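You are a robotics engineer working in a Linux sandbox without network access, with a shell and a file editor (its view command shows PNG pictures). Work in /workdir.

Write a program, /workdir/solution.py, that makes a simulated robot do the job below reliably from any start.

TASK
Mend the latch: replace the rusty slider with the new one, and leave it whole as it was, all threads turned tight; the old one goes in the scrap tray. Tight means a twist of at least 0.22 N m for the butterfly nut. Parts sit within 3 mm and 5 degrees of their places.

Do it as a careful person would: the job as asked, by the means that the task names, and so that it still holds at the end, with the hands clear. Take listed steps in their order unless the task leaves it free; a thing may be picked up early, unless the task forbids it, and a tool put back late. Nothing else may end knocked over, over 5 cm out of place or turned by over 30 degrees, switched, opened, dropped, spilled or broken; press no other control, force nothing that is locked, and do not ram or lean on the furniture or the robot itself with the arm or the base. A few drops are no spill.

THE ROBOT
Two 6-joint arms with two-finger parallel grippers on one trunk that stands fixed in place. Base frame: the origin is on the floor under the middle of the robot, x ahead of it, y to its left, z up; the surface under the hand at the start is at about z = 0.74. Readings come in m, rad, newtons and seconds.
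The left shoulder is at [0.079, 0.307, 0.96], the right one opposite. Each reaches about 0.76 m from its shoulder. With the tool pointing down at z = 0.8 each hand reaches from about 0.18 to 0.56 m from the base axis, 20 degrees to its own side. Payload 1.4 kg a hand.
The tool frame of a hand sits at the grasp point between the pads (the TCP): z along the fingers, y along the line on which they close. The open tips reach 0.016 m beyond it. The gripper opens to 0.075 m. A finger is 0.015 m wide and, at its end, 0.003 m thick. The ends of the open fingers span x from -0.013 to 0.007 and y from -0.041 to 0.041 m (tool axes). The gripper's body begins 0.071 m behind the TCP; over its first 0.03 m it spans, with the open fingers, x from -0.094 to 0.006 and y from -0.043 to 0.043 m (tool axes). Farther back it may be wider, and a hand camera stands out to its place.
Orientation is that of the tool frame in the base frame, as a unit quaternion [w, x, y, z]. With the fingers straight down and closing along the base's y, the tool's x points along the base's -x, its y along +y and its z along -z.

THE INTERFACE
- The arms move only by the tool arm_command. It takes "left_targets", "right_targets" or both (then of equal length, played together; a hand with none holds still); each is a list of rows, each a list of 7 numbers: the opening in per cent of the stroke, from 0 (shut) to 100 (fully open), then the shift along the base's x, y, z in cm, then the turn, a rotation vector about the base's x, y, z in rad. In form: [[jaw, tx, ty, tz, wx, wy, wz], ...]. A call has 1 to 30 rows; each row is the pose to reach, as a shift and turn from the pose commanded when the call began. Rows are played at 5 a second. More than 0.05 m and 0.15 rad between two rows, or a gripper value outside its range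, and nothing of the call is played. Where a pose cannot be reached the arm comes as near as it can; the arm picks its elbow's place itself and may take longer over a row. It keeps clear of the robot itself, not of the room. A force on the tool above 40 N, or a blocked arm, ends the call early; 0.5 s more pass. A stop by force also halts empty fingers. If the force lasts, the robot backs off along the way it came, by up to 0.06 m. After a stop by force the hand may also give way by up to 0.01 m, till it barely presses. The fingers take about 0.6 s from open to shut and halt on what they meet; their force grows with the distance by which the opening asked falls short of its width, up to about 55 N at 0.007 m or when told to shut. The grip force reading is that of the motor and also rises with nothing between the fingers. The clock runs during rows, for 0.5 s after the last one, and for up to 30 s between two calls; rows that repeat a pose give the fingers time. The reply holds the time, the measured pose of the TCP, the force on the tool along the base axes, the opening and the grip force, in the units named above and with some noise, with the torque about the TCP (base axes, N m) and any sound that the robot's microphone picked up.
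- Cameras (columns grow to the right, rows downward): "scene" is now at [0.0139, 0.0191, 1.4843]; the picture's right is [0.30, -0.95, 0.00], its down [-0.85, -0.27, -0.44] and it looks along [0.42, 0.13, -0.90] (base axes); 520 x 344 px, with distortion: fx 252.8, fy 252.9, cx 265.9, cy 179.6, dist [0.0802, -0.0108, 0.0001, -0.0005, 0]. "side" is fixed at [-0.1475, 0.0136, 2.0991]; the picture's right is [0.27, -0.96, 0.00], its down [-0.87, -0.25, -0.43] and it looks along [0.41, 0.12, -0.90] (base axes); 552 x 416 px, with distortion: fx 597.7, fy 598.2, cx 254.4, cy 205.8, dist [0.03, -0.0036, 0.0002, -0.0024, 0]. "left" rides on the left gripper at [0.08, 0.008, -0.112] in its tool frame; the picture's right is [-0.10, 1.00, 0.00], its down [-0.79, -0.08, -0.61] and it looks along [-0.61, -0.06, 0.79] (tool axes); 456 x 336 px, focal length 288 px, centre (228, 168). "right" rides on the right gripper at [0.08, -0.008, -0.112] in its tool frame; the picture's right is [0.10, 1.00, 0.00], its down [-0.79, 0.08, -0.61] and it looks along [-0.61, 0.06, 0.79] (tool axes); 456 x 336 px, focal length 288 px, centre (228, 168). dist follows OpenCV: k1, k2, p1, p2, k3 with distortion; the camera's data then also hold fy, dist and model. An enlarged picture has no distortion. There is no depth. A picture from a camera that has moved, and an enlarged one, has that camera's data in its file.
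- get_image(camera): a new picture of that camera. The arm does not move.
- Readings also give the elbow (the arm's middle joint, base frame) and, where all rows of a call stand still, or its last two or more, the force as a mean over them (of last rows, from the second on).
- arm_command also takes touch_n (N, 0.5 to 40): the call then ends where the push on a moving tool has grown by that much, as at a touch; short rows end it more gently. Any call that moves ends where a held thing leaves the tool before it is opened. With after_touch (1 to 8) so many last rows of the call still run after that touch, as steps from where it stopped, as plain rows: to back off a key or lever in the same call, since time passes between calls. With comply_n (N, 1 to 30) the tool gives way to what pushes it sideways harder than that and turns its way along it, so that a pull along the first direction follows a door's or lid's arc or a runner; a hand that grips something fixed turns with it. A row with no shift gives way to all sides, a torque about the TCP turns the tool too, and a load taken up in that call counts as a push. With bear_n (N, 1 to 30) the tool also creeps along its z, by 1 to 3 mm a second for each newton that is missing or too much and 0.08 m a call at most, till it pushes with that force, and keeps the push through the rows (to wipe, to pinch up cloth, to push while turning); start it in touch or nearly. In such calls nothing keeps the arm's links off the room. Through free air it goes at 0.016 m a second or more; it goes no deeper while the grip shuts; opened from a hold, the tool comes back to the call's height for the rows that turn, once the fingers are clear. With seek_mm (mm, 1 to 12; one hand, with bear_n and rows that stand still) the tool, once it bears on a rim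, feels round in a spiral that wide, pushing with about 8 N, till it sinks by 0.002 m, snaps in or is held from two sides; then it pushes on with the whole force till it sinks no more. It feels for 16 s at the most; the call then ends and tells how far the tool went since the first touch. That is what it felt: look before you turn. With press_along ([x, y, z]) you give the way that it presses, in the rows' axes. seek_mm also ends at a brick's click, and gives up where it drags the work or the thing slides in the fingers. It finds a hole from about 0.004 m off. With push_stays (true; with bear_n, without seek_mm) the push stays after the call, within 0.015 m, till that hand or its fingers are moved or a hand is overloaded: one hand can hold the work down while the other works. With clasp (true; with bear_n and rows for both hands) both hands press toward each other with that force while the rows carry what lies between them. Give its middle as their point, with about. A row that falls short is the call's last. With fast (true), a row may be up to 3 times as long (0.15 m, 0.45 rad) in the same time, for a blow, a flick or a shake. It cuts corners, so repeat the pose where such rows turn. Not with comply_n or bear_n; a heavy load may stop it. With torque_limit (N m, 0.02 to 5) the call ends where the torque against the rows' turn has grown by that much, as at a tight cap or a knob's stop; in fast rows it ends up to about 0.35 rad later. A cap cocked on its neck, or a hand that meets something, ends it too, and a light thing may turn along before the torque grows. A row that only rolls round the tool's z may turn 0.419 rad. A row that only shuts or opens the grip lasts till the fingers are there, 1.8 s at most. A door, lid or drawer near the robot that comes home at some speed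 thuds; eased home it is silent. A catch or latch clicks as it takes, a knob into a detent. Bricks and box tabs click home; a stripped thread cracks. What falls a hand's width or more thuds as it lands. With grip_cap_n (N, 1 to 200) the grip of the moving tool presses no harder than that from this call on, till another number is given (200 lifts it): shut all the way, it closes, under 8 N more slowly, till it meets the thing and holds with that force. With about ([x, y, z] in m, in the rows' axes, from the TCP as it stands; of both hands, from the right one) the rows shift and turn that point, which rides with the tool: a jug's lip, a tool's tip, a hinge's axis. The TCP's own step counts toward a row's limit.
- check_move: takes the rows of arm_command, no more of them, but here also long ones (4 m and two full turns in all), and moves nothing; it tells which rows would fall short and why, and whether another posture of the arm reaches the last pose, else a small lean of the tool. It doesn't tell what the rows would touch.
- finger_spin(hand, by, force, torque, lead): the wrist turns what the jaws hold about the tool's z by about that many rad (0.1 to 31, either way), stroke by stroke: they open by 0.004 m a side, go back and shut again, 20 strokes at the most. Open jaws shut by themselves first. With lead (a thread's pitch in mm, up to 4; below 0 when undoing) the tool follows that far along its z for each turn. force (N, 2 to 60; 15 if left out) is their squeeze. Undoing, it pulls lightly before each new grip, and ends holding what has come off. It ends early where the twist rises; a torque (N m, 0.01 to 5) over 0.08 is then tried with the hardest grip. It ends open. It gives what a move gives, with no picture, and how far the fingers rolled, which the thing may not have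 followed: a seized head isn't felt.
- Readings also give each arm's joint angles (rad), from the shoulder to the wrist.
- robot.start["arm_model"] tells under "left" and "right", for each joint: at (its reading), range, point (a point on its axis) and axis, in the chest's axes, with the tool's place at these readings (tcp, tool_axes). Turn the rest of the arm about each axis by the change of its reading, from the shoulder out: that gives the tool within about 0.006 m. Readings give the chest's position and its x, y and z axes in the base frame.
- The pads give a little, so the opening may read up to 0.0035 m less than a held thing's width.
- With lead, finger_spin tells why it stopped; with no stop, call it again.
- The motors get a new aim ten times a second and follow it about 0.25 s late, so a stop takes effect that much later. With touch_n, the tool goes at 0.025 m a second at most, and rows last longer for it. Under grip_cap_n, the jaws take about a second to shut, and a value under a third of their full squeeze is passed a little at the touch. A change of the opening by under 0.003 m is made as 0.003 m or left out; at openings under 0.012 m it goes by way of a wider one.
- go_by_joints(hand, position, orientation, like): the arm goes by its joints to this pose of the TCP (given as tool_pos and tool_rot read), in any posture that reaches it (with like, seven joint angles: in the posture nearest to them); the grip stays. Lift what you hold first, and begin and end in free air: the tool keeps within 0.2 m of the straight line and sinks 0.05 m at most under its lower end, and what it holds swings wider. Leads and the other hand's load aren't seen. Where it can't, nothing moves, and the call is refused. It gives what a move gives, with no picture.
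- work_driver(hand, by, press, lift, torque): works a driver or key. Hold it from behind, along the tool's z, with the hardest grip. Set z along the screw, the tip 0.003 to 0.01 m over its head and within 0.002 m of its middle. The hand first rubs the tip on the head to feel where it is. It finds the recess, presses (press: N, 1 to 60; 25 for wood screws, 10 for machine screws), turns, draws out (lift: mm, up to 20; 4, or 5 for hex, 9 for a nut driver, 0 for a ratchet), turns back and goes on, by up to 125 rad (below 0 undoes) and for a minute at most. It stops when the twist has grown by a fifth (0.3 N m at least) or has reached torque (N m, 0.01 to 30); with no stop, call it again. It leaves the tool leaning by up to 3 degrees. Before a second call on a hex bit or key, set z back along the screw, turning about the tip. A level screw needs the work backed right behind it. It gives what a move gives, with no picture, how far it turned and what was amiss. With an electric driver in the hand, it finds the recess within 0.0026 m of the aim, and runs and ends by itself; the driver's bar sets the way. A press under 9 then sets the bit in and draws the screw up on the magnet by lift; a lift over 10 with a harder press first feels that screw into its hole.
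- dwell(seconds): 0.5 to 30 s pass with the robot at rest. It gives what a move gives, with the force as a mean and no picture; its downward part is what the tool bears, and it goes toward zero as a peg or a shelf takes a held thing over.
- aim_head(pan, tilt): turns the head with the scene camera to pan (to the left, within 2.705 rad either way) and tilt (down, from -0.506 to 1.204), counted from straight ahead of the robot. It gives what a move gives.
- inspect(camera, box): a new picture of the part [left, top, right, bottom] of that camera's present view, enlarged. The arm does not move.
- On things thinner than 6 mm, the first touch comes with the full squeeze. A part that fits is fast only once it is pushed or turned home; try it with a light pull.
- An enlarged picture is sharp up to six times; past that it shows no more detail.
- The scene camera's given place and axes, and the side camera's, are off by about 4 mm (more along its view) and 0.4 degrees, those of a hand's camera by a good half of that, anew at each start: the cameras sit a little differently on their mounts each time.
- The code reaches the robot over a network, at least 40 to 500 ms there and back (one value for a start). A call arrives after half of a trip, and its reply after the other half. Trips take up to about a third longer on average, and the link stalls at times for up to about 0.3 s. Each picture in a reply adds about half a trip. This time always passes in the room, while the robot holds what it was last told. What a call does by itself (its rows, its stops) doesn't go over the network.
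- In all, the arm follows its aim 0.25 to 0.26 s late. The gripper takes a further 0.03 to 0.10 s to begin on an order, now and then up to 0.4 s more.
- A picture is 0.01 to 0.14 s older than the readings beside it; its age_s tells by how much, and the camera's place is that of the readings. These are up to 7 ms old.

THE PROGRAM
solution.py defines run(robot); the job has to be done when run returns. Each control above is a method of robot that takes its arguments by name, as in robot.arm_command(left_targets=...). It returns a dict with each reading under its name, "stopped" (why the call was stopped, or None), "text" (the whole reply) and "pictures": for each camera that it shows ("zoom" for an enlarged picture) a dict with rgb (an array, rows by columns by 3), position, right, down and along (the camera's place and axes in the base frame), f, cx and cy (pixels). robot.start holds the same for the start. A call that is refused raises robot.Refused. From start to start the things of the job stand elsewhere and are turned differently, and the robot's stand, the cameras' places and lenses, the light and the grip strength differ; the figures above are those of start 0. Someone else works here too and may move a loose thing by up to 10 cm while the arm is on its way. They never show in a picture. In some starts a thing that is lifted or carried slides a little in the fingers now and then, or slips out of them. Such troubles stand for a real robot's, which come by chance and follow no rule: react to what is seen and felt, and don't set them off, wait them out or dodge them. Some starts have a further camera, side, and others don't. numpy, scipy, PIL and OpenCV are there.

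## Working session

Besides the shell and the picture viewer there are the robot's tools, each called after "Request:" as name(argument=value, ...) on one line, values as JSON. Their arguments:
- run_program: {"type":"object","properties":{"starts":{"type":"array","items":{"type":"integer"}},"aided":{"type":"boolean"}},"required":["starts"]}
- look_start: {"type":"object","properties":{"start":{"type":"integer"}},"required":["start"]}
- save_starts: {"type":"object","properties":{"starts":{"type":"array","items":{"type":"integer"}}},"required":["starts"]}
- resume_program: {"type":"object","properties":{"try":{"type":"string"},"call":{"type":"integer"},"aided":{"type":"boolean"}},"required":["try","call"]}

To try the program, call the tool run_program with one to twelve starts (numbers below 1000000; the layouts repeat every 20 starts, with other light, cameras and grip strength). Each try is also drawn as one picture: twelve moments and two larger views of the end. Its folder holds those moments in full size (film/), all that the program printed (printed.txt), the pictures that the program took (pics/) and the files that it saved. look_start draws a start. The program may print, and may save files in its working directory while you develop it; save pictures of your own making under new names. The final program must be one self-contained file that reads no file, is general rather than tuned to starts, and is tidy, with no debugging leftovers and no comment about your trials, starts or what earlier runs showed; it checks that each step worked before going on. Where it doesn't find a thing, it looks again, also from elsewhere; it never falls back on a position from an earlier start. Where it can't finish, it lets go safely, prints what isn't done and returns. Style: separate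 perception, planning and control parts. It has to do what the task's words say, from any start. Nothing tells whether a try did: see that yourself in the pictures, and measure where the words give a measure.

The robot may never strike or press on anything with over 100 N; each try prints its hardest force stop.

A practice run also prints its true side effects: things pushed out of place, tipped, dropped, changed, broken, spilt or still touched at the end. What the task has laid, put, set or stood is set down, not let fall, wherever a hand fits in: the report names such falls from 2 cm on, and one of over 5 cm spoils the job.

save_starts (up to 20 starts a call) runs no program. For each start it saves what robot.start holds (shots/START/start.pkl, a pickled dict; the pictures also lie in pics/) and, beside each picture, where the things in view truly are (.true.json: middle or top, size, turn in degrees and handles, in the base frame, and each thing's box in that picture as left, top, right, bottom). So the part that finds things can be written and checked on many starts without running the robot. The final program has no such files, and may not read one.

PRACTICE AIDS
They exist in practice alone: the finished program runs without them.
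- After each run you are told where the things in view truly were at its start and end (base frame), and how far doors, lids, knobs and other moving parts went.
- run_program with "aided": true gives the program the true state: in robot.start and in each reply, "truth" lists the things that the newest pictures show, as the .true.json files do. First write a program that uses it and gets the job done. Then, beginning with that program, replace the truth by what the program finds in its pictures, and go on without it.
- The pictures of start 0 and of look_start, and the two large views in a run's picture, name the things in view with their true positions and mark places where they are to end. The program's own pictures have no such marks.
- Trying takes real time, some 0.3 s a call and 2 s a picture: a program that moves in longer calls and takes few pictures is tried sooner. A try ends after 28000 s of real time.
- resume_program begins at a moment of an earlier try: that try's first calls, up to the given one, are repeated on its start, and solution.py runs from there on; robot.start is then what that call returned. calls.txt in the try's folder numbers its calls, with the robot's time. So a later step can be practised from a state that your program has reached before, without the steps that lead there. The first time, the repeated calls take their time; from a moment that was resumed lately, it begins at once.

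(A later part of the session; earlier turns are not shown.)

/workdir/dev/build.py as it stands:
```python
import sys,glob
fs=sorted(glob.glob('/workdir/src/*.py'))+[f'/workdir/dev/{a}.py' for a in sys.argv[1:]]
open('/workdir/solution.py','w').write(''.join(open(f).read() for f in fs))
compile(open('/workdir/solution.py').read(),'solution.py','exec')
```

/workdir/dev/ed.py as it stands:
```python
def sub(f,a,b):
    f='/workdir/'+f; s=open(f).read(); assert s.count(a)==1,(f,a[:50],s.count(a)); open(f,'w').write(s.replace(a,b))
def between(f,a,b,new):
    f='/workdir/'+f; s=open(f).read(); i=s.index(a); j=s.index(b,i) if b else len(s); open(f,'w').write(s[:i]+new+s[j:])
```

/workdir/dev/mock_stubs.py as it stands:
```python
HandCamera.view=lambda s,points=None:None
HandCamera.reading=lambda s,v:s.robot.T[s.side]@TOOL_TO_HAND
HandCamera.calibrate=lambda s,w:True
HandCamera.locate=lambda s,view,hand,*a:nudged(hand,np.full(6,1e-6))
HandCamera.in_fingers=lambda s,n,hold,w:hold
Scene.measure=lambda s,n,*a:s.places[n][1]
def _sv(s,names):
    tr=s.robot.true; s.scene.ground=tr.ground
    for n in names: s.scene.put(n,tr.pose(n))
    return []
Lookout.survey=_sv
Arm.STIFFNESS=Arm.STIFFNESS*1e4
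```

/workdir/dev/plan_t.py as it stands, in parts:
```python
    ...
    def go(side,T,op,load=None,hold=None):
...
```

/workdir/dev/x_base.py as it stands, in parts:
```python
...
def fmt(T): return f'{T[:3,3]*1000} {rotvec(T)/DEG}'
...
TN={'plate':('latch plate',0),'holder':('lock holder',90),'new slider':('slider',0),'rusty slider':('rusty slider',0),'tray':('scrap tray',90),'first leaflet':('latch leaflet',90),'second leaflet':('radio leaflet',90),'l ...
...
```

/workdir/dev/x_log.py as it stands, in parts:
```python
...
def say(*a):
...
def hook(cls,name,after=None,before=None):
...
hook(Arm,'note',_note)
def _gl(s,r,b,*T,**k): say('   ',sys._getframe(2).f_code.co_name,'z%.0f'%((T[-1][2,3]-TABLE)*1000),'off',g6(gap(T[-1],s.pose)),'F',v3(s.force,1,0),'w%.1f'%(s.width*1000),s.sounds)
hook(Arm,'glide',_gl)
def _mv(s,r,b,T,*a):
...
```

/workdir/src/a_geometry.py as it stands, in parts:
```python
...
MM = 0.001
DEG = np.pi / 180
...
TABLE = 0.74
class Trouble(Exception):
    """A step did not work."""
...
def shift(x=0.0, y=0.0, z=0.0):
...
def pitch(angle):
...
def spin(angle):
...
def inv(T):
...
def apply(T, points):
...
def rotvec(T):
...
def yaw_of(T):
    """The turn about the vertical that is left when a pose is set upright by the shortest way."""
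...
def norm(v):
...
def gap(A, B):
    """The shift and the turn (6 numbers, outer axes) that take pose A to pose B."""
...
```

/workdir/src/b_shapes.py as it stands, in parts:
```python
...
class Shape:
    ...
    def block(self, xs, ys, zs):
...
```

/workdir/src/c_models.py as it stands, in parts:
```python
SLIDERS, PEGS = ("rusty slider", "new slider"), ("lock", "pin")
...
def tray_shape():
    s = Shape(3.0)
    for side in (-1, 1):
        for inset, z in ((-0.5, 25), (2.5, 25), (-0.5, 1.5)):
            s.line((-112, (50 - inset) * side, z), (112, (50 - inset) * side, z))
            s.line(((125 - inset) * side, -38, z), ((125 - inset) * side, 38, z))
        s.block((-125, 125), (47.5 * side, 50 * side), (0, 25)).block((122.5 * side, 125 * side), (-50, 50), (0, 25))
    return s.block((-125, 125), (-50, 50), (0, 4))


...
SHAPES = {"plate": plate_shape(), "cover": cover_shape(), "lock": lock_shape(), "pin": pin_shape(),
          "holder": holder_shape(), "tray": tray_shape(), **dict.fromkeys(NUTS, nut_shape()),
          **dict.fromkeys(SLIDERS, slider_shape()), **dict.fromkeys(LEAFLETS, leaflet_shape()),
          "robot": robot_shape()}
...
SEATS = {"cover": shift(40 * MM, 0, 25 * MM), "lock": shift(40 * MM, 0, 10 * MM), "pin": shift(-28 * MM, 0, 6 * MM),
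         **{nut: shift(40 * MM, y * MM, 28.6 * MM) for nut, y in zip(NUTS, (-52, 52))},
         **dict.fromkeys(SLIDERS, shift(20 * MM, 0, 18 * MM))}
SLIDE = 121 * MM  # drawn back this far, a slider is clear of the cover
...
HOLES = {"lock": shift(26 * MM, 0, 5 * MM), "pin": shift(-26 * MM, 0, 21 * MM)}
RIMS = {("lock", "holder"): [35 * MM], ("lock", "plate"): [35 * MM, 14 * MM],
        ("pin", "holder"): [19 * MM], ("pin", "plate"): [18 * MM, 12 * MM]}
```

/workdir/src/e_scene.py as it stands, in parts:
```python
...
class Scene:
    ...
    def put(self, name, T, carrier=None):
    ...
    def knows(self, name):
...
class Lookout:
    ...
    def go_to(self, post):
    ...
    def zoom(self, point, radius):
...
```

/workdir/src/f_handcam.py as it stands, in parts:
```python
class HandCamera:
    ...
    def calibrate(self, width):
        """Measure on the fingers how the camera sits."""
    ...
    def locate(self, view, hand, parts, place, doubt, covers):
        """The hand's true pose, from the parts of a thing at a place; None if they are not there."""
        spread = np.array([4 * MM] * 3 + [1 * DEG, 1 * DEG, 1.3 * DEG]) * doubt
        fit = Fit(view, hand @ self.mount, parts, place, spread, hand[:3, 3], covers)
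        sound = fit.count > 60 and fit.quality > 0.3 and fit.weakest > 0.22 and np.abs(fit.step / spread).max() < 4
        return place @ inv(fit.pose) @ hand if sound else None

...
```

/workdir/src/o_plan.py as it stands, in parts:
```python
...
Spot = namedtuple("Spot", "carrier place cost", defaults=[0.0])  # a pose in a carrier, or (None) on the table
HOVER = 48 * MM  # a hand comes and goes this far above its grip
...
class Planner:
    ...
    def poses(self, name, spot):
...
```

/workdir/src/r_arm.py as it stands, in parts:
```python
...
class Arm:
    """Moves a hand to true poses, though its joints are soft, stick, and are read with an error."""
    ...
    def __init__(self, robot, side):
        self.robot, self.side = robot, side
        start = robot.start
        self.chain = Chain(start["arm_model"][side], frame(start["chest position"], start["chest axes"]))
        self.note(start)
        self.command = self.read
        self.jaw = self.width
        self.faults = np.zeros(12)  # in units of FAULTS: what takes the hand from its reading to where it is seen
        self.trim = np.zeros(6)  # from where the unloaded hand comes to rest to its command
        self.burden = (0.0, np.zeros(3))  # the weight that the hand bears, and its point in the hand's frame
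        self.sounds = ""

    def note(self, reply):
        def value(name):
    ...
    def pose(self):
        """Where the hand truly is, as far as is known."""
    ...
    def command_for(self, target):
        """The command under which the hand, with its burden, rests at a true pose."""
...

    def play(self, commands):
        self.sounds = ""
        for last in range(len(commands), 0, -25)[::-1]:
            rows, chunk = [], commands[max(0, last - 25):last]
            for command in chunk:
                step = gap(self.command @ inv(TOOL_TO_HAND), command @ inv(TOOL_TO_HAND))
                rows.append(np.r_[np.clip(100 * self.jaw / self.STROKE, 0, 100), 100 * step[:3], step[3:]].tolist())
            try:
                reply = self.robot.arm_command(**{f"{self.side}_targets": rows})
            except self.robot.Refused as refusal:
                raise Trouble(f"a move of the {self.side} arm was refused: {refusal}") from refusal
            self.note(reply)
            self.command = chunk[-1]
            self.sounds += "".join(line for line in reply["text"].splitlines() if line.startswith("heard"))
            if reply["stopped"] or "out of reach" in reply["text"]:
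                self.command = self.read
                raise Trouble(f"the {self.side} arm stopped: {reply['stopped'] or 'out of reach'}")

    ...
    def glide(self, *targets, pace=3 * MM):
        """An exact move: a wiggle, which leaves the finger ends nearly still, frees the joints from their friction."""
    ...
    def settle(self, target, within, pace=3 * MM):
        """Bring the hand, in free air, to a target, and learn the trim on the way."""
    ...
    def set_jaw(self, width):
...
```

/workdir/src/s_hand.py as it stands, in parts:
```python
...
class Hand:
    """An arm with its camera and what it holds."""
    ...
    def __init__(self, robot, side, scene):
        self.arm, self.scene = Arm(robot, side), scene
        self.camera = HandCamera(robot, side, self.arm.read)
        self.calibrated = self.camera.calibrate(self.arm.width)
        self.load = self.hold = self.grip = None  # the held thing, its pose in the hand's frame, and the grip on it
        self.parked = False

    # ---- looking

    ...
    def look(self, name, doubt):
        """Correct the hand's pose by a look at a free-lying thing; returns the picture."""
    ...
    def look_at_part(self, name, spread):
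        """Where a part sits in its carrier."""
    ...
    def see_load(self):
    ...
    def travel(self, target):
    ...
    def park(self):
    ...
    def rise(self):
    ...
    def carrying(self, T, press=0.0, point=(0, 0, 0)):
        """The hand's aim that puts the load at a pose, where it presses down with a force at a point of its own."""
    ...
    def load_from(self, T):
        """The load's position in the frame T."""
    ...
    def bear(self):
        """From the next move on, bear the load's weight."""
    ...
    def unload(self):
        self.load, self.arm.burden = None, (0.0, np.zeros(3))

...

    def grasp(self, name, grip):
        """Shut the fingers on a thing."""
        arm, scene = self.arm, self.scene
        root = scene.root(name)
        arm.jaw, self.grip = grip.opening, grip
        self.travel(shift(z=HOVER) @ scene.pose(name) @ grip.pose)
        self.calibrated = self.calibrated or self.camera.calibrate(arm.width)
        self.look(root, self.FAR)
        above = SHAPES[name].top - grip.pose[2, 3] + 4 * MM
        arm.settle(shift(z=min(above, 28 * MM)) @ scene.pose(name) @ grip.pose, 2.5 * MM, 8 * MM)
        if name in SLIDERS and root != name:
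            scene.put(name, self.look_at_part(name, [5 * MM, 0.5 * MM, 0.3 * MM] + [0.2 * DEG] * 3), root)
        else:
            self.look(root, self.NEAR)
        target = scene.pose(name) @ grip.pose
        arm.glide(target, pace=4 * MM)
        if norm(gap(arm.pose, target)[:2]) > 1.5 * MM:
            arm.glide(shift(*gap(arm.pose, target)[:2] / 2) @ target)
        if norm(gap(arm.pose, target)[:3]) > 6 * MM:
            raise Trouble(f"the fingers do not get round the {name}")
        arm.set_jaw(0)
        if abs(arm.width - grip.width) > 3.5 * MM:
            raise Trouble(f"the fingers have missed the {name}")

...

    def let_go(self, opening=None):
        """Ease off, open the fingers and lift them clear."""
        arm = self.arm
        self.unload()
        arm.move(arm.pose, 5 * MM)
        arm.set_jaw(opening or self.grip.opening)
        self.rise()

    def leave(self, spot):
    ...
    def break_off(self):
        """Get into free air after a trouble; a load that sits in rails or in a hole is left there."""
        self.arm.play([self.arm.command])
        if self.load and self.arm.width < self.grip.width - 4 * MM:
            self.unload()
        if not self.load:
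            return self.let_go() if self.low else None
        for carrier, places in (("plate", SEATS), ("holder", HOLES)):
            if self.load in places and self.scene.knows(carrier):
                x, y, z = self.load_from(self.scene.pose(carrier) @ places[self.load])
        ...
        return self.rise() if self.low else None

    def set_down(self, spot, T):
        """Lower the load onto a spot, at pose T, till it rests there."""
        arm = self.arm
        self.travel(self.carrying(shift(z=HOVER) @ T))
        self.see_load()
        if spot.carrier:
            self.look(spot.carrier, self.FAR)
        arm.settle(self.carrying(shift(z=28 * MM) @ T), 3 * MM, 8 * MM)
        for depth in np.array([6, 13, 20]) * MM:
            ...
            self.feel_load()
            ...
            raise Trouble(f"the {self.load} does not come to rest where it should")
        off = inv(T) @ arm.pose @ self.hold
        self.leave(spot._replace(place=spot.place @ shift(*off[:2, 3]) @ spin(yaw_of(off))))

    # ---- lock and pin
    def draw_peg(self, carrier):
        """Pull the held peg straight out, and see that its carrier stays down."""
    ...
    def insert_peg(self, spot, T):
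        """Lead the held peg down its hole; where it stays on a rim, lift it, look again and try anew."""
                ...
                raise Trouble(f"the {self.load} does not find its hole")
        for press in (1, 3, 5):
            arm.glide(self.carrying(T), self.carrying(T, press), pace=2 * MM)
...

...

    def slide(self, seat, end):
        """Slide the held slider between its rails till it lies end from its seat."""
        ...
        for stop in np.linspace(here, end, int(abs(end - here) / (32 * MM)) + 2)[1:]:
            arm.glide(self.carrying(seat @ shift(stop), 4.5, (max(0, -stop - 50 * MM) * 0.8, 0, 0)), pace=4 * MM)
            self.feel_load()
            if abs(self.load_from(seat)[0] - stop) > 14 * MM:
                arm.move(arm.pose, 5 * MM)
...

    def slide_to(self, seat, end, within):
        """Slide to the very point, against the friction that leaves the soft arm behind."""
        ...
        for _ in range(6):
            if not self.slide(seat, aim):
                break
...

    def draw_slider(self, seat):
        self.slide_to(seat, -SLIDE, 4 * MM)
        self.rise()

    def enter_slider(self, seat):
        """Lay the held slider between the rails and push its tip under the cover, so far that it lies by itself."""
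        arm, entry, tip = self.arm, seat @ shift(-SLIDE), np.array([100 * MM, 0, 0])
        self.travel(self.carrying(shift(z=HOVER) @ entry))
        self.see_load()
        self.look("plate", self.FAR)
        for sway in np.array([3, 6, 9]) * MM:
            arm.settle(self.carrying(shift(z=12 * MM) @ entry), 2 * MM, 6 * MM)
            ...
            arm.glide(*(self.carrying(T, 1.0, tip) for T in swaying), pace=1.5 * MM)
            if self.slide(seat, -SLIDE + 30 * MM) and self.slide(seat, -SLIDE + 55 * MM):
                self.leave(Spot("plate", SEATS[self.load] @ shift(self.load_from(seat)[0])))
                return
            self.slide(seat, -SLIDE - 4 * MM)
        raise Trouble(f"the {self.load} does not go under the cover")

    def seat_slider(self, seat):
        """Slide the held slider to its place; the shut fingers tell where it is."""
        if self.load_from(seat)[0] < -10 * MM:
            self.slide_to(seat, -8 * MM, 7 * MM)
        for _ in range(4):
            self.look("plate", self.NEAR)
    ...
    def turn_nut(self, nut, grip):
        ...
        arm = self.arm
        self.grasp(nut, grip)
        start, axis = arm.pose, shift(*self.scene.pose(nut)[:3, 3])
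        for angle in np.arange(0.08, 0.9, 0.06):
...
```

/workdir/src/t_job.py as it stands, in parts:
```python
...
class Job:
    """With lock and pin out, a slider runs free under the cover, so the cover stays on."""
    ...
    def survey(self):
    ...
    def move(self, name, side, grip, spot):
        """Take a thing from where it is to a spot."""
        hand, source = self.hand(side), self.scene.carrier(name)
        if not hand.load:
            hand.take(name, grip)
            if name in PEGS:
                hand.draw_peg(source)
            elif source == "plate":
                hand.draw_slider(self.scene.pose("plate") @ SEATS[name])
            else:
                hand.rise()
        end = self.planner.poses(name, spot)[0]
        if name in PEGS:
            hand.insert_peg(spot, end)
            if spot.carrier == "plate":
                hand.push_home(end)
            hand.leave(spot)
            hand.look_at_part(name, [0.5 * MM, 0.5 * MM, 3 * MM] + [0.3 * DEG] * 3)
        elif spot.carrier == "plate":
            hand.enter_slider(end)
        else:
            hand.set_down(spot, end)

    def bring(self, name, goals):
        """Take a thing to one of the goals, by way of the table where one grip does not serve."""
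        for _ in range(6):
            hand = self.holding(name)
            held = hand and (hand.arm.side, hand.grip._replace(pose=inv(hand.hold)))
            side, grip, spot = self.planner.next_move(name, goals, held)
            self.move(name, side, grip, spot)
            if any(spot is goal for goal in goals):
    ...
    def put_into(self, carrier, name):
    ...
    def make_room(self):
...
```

View /workdir/v/a.png

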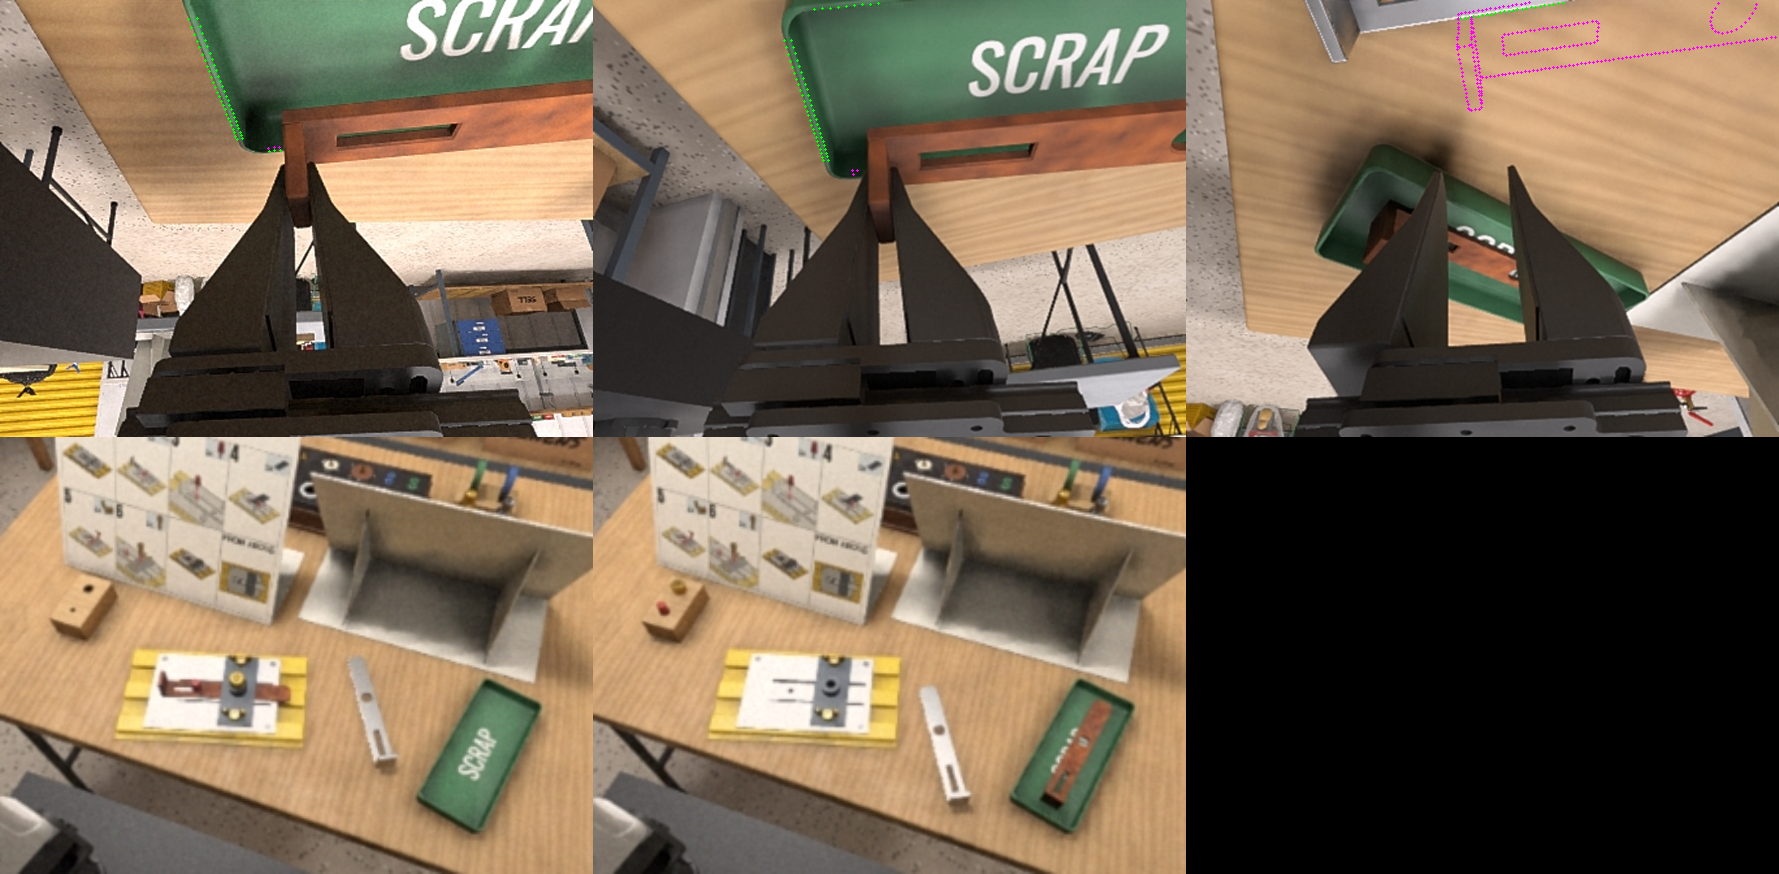

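```bash
cd /workdir; cp -r src old/src_025
cd dev; python3 - <<'E'
from ed import *
# --- arm
sub('src/r_arm.py','''    def play(self, commands):
        self.sounds = ""
''','''    def play(self, commands):
''')
sub('src/r_arm.py','''        self.sounds = ""

    def note''','''        self.sounds = ""  # all that was heard since this was last emptied

    def note''')
# --- hand
between('src/s_hand.py','    def grasp(self, name, grip):','    def let_go(','''    def reach_round(self, name, grip):
        """Bring the open fingers round a thing."""
        arm, scene = self.arm, self.scene
        root = scene.root(name)
        arm.jaw, self.grip = grip.opening, grip
        self.travel(shift(z=HOVER) @ scene.pose(name) @ grip.pose)
        self.calibrated = self.calibrated or self.camera.calibrate(arm.width)
        self.look(root, self.FAR)
        above = SHAPES[name].top - grip.pose[2, 3] + 4 * MM
        arm.settle(shift(z=min(above, 28 * MM)) @ scene.pose(name) @ grip.pose, 2.5 * MM, 8 * MM)
        if name in SLIDERS and root != name:
            scene.put(name, self.look_at_part(name, [5 * MM, 0.5 * MM, 0.3 * MM] + [0.2 * DEG] * 3), root)
        else:
            self.look(root, self.NEAR)
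        self.centre_on(name)

    def centre_on(self, name):
        arm, target = self.arm, self.scene.pose(name) @ self.grip.pose
        arm.glide(target, pace=4 * MM)
        if norm(gap(arm.pose, target)[:2]) > 1.5 * MM:
            arm.glide(shift(*gap(arm.pose, target)[:2] / 2) @ target)
        if norm(gap(arm.pose, target)[:3]) > 6 * MM:
            raise Trouble(f"the fingers do not get round the {name}")

    def shut_on(self, name):
        self.arm.set_jaw(0)
        if abs(self.arm.width - self.grip.width) > 3.5 * MM:
            raise Trouble(f"the fingers have missed the {name}")

    def take(self, name):
        """Shutting on a thing, the fingers bring it to their middle and square it with their faces."""
        self.shut_on(name)
        off = inv(self.arm.pose) @ self.scene.pose(name) @ self.grip.pose
        self.load, self.hold = name, shift(off[0, 3], 0, off[2, 3]) @ pitch(rotvec(off)[1]) @ inv(self.grip.pose)
        self.railed = name in SLIDERS and self.scene.carrier(name) == "plate"
        self.scene.take(name)
        self.bear()

''')
sub('src/s_hand.py','''        self.parked = False

    # ---- looking''','''        self.railed = False  # whether the held thing is a slider that may reach under the cover
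        self.parked = False

    # ---- looking''')
sub('src/s_hand.py','''        self.load, self.arm.burden = None, (0.0, np.zeros(3))''','''        self.load, self.railed, self.arm.burden = None, False, (0.0, np.zeros(3))''')
between('src/s_hand.py','        for carrier, places in (("plate", SEATS), ("holder", HOLES)):','    def set_down(','''        if self.railed:
            x = self.load_from(self.scene.pose("plate") @ SEATS[self.load])[0]
            return self.leave(Spot("plate", SEATS[self.load] @ shift(x)))
        for carrier, places in (("plate", SEATS), ("holder", HOLES)):
            if self.load in PEGS and self.scene.knows(carrier):
                x, y, z = self.load_from(self.scene.pose(carrier) @ places[self.load])
                if np.hypot(x, y) < 4 * MM and z < RIMS[self.load, carrier][0] / 2:
                    return self.leave(Spot(carrier, places[self.load] @ shift(z=max(z, 0))))
        return self.rise() if self.low else None

''')
sub('src/s_hand.py','''        self.travel(self.carrying(shift(z=HOVER) @ T))
        self.see_load()
        if spot.carrier:
            self.look(spot.carrier, self.FAR)
''','''        above = self.carrying(shift(z=HOVER) @ T)
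        aside = shift(*apply(spin(yaw_of(above)), (-30 * MM, 0, 0)))  # from there the load does not hide the tray's rim
        self.travel(aside @ above if spot.carrier else above)
        self.see_load()
        if spot.carrier:
            self.look(spot.carrier, self.FAR)
''')
sub('src/s_hand.py','''        off = inv(T) @ arm.pose @ self.hold
        self.leave(spot._replace(place=spot.place @ shift(*off[:2, 3]) @ spin(yaw_of(off))))
''','''        self.leave_near(spot, T)

    def drag(self, spot):
        """Move the load along the table to a spot close by."""
        self.arm.glide(self.carrying(spot.place, 0.5))
        if norm(self.load_from(spot.place)) > 8 * MM:
            raise Trouble(f"the {self.load} does not move aside")
        self.leave_near(spot, spot.place)

    def leave_near(self, spot, T):
        off = inv(T) @ self.arm.pose @ self.hold
        self.leave(spot._replace(place=spot.place @ shift(*off[:2, 3]) @ spin(yaw_of(off))))
''')
between('src/s_hand.py','        for press in (1, 3, 5):','    def slide(self','''        self.sink(T)

    def sink(self, T):
        for press in (1, 3, 5):
            self.arm.glide(self.carrying(T), self.carrying(T, press), pace=2 * MM)
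            if self.load_from(T)[2] < 8 * MM:
                return
        raise Trouble(f"the {self.load} sticks in its hole")

    def push_home(self, T):
        """Press the held peg into the latch till it snaps in, or harder than any push fit needs, and let it go."""
        arm, name = self.arm, self.load
        home = shift(z=-self.load_from(T)[2]) @ arm.pose @ self.hold
        arm.sounds = ""
        for force in (8, 13, 18, 23, 27):
            arm.glide(self.carrying(home, force), pace=4 * MM)
            if "snap" in arm.sounds:
                break
        arm.move(self.carrying(home, 2), 4 * MM)
        self.leave(Spot("plate", SEATS[name]))
        if arm.sounds.rfind("pop") > arm.sounds.rfind("snap"):
            raise Trouble(f"the {name} has come loose again")

    # ---- sliders

    def shove(self, name, end):
        """Push a slider along its rails with one of the open fingers, so that it cannot be wedged."""
        arm, scene, grip = self.arm, self.scene, self.grip
        seat = scene.pose("plate") @ SEATS[name]
        here = (inv(seat) @ scene.pose(name))[0, 3]
        play = np.sign(end - here) * (arm.width - grip.width) / 2
        for stop in np.linspace(here, end, int(abs(end - here) / (28 * MM)) + 2)[1:]:
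            arm.glide(seat @ shift(stop + play) @ grip.pose, pace=4 * MM)
            here = (inv(seat) @ arm.pose)[0, 3] - grip.pose[0, 3] - play
            scene.put(name, SEATS[name] @ shift(here), "plate")
            if abs(here - stop) > 10 * MM:
                raise Trouble(f"the {name} does not slide")
        self.centre_on(name)

''')
between('src/s_hand.py','    def draw_slider(self','    def enter_slider(','''    def draw_slider(self, seat):
        """Draw the held slider's tip from under the cover, see that it is clear, and lift it."""
        for _ in range(3):
            self.slide_to(seat, -SLIDE, 3 * MM)
            self.look("plate", self.FAR)
            if self.load_from(seat)[0] < 4 * MM - SLIDE:
                self.railed = False
                return self.rise()
        raise Trouble(f"the {self.load} does not come clear of the cover")

''')
sub('src/s_hand.py','''            if self.slide(seat, -SLIDE + 30 * MM) and self.slide(seat, -SLIDE + 55 * MM):
                self.leave(Spot("plate", SEATS[self.load] @ shift(self.load_from(seat)[0])))
                return
            self.slide(seat, -SLIDE - 4 * MM)
''','''            self.railed = True
            if self.slide(seat, -SLIDE + 24 * MM) and self.slide(seat, -SLIDE + 44 * MM):
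                return self.leave(Spot("plate", SEATS[self.load] @ shift(self.load_from(seat)[0])))
            self.slide_to(seat, -SLIDE - 2 * MM, 5 * MM)
            self.railed = False
''')
sub('src/s_hand.py','''        if self.load_from(seat)[0] < -10 * MM:
            self.slide_to(seat, -8 * MM, 7 * MM)
''','')
sub('src/s_hand.py','''- stop) > 14 * MM:''','''- stop) > 10 * MM:''')
sub('src/s_hand.py','''        self.grasp(nut, grip)
''','''        self.reach_round(nut, grip)
        self.shut_on(nut)
''')
# --- job
between('src/t_job.py','        if not hand.load:\n            hand.take(name, grip)','    def bring(','''        if not hand.load:
            hand.reach_round(name, grip)
            if name in SLIDERS and source == "plate":
                hand.shove(name, 16 * MM - SLIDE)
            hand.take(name)
            if name == "holder":
                return hand.drag(spot)
            if name in PEGS:
                hand.draw_peg(source)
            elif source == "plate":
                hand.draw_slider(self.scene.pose("plate") @ SEATS[name])
            else:
                hand.rise()
        end = self.planner.poses(name, spot)[0]
        if name in PEGS:
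            hand.insert_peg(spot, end)
            if spot.carrier == "plate":
                hand.push_home(end)
            else:
                hand.leave(spot)
            hand.look_at_part(name, [0.5 * MM, 0.5 * MM, 3 * MM] + [0.3 * DEG] * 3)
        elif spot.carrier == "plate":
            hand.enter_slider(end)
        else:
            hand.set_down(spot, end)

''')
sub('src/t_job.py','''        hand.take(name, grip)
        hand.seat_slider''','''        hand.reach_round(name, grip)
        hand.shove(name, -2 * MM)
        hand.take(name)
        hand.seat_slider''')
sub('src/c_models.py','''        s.block((-125, 125), (47.5 * side''','''        s.block((-125, 125), (47.5 * side''')
sub('src/f_handcam.py','fit.count > 60','fit.count > 45')
sub('dev/x_log.py',"""'w%.1f'%(s.width*1000),s.sounds)
hook(Arm,'glide'""","""'w%.1f'%(s.width*1000))
hook(Arm,'glide'""")
sub('dev/x_log.py',"""'w%.1f'%(s.width*1000),s.sounds)
hook(Arm,'move'""","""'w%.1f'%(s.width*1000))
hook(Arm,'move'""")
E
cat > x_drop.py <<'E'

# experiment: let each thing fall once, somewhere on its way, and record how it lies
RNG=np.random.default_rng()
class Fell(Exception): pass
_follow=Arm.follow
def follow(s,legs,pace):
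    hand=sys._getframe(1).f_locals.get('self')
    if isinstance(hand,Hand) and hand.load in DROPS:
        cs=[s.command]
        for T,sw in legs: cs+=s.chain.between(cs[-1],s.command_for(T),pace,sw)
        k=int(RNG.integers(1,len(cs))); DROPS.remove(hand.load)
        s.play(cs[:k]); s.jaw=hand.grip.width+14*MM; T=s.pose@hand.hold; say('DROP',hand.load,fmt(T))
        JOB[0].log.append(dict(n=-JOB[0].n,kw={},drop=(hand.load,T),places=dict(hand.scene.places)))
        s.play((cs[k:k+1]*3)[:3]); raise Fell()
    _follow(s,legs,pace)
Arm.follow=follow
DROPS=[]
def jrun(s):
    s.survey(); R=JOB[0]; lk=s.lookout
    def shoot(name):
        for h in s.hands.values():
            if h.load: h.unload(); h.arm.move(shift(z=.06)@h.arm.pose)
            h.park()
        lk.go_to(lk.posts[0])
        for x in (0.58,0.32):
            for y in (-0.18,0.58,0.2): lk.zoom((x,y,TABLE),0.2)
        t=R.truth.get(TN[name][0]); say('LIES',name,t); print(name,t['centre'],t['yaw'],t['tilt'])
        lk.zoom(np.array(t['centre']),.115 if name in SLIDERS else .05)
    s.make_room()
    for n in PEGS: s.put_into('holder',n)
    for name,c in (('rusty slider','tray'),('pin','plate'),('lock','plate'),('new slider','plate')):
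        DROPS.append(name)
        try: s.put_into(c,name)
        except Fell: shoot(name)
Job.run=jrun
E
cat plan_t.py | head -24
```

```text
from lib import *
st=pickle.load(open('/workdir/shots/0/start.pkl','rb'))
chains={s:Chain(st['arm_model'][s],frame(st['chest position'],st['chest axes'])) for s in('left','right')}
def mkscene(P):
    sc=Scene()
    for n,T in P.items(): sc.put(n,T)
    h=P['second leaflet'][:3,3]-(.219,-.57,0)
    sc.ground=np.outer(Chart.XS>max(.2,h[0]-.24),(Chart.YS<h[1]+.24)&(Chart.YS>h[1]-.94)).astype('u1')
    return sc
def gname(g): return f"w{g.width*1000:.0f}/{yaw_of(g.pose)/DEG:.0f}/{rotvec(spin(-yaw_of(g.pose))@g.pose)[1]/DEG:.0f}"
def sim(P):
    sc=mkscene(P); pl=Planner(sc,chains); out=[]; at={s:c.parked for s,c in chains.items()}
    def go(side,T,op,load=None,hold=None):
        o='left' if side=='right' else 'right'
        if not np.allclose(at[o],chains[o].parked): Space(sc.others()).route(chains[o],at[o],chains[o].parked,.04); at[o]=chains[o].parked
        Space(sc.others()).route(chains[side],at[side],T,op,load,hold); at[side]=T
    for name,car in (('lock','holder'),('pin','holder'),('rusty slider','tray'),('new slider','plate'),('pin','plate'),(NUTS[0],0),(NUTS[1],0),('lock','plate')):
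        try:
            if not car: s,g,c=pl.choose_grip(name); out.append(f'nut:{s[0]}{gname(g)}={c:.1f}'); continue
            for k in range(5):
                if sc.carrier(name)==car: break
                s,g,sp=pl.next_move(name,pl.goals(name,car))
                A=pl.poses(name,Spot(*sc.places[name])); B=pl.poses(name,sp)
                if not (name in PEGS and car=='plate'): out.append(f"{name[:3]}:{s[0]}{gname(g)}"+('' if sp.carrier else '>(%.0f,%.0f,%.0f)'%(*sp.place[:2,3]*100,yaw_of(sp.place)/DEG))+'r%.2f'%min(chains[s].room(np.vstack([A,B])@g.pose)))
```

```bash
cd /workdir/dev; python3 - <<'E'
from ed import *
sub('src/s_hand.py','def slide(self, seat, end):','def slide(self, seat, end, press=4.5):')
sub('src/s_hand.py','shift(stop), 4.5, (max','shift(stop), press, (max')
sub('src/s_hand.py','if not self.slide(seat, aim):','if not self.slide(seat, aim, 2.0):')
E
cat >> mock_stubs.py <<'E'
_sh=Hand.shove
def _shove(s,n,e): _sh(s,n,e); s.arm.robot.true.put(n,s.scene.pose(n))
Hand.shove=_shove
E
python3 mock.py 13 6 14 && cd .. && python3 dev/build.py x_base x_log x_drop
```

```text
13 hol:lw60/0/-20> loc:lw24/0/10>holder pin:lw15/0/0>holder rus:lw6/90/-40>tray new:lw6/-90/0> new:lw6/90/0>plate pin:lw15/0/0>plate loc:lw24/0/10>plate The latch is mended.
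    178 moves 626s cpu 9s
6 loc:lw24/0/-30>holder pin:lw15/0/10>holder rus:lw6/90/-10> rus:rw6/90/0>tray new:rw6/90/0> new:lw6/90/-10>plate pin:lw15/0/10>plate loc:lw24/0/-30>plate The latch is mended.
    186 moves 662s cpu 9s
14 hol:lw60/0/0> loc:lw24/0/0>holder pin:lw15/15/0>holder rus:lw6/90/10>tray new:lw30/0/0> new:lw6/90/0>plate pin:lw15/15/0>plate loc:lw24/0/0>plate The latch is mended.
    179 moves 620s cpu 9s
```

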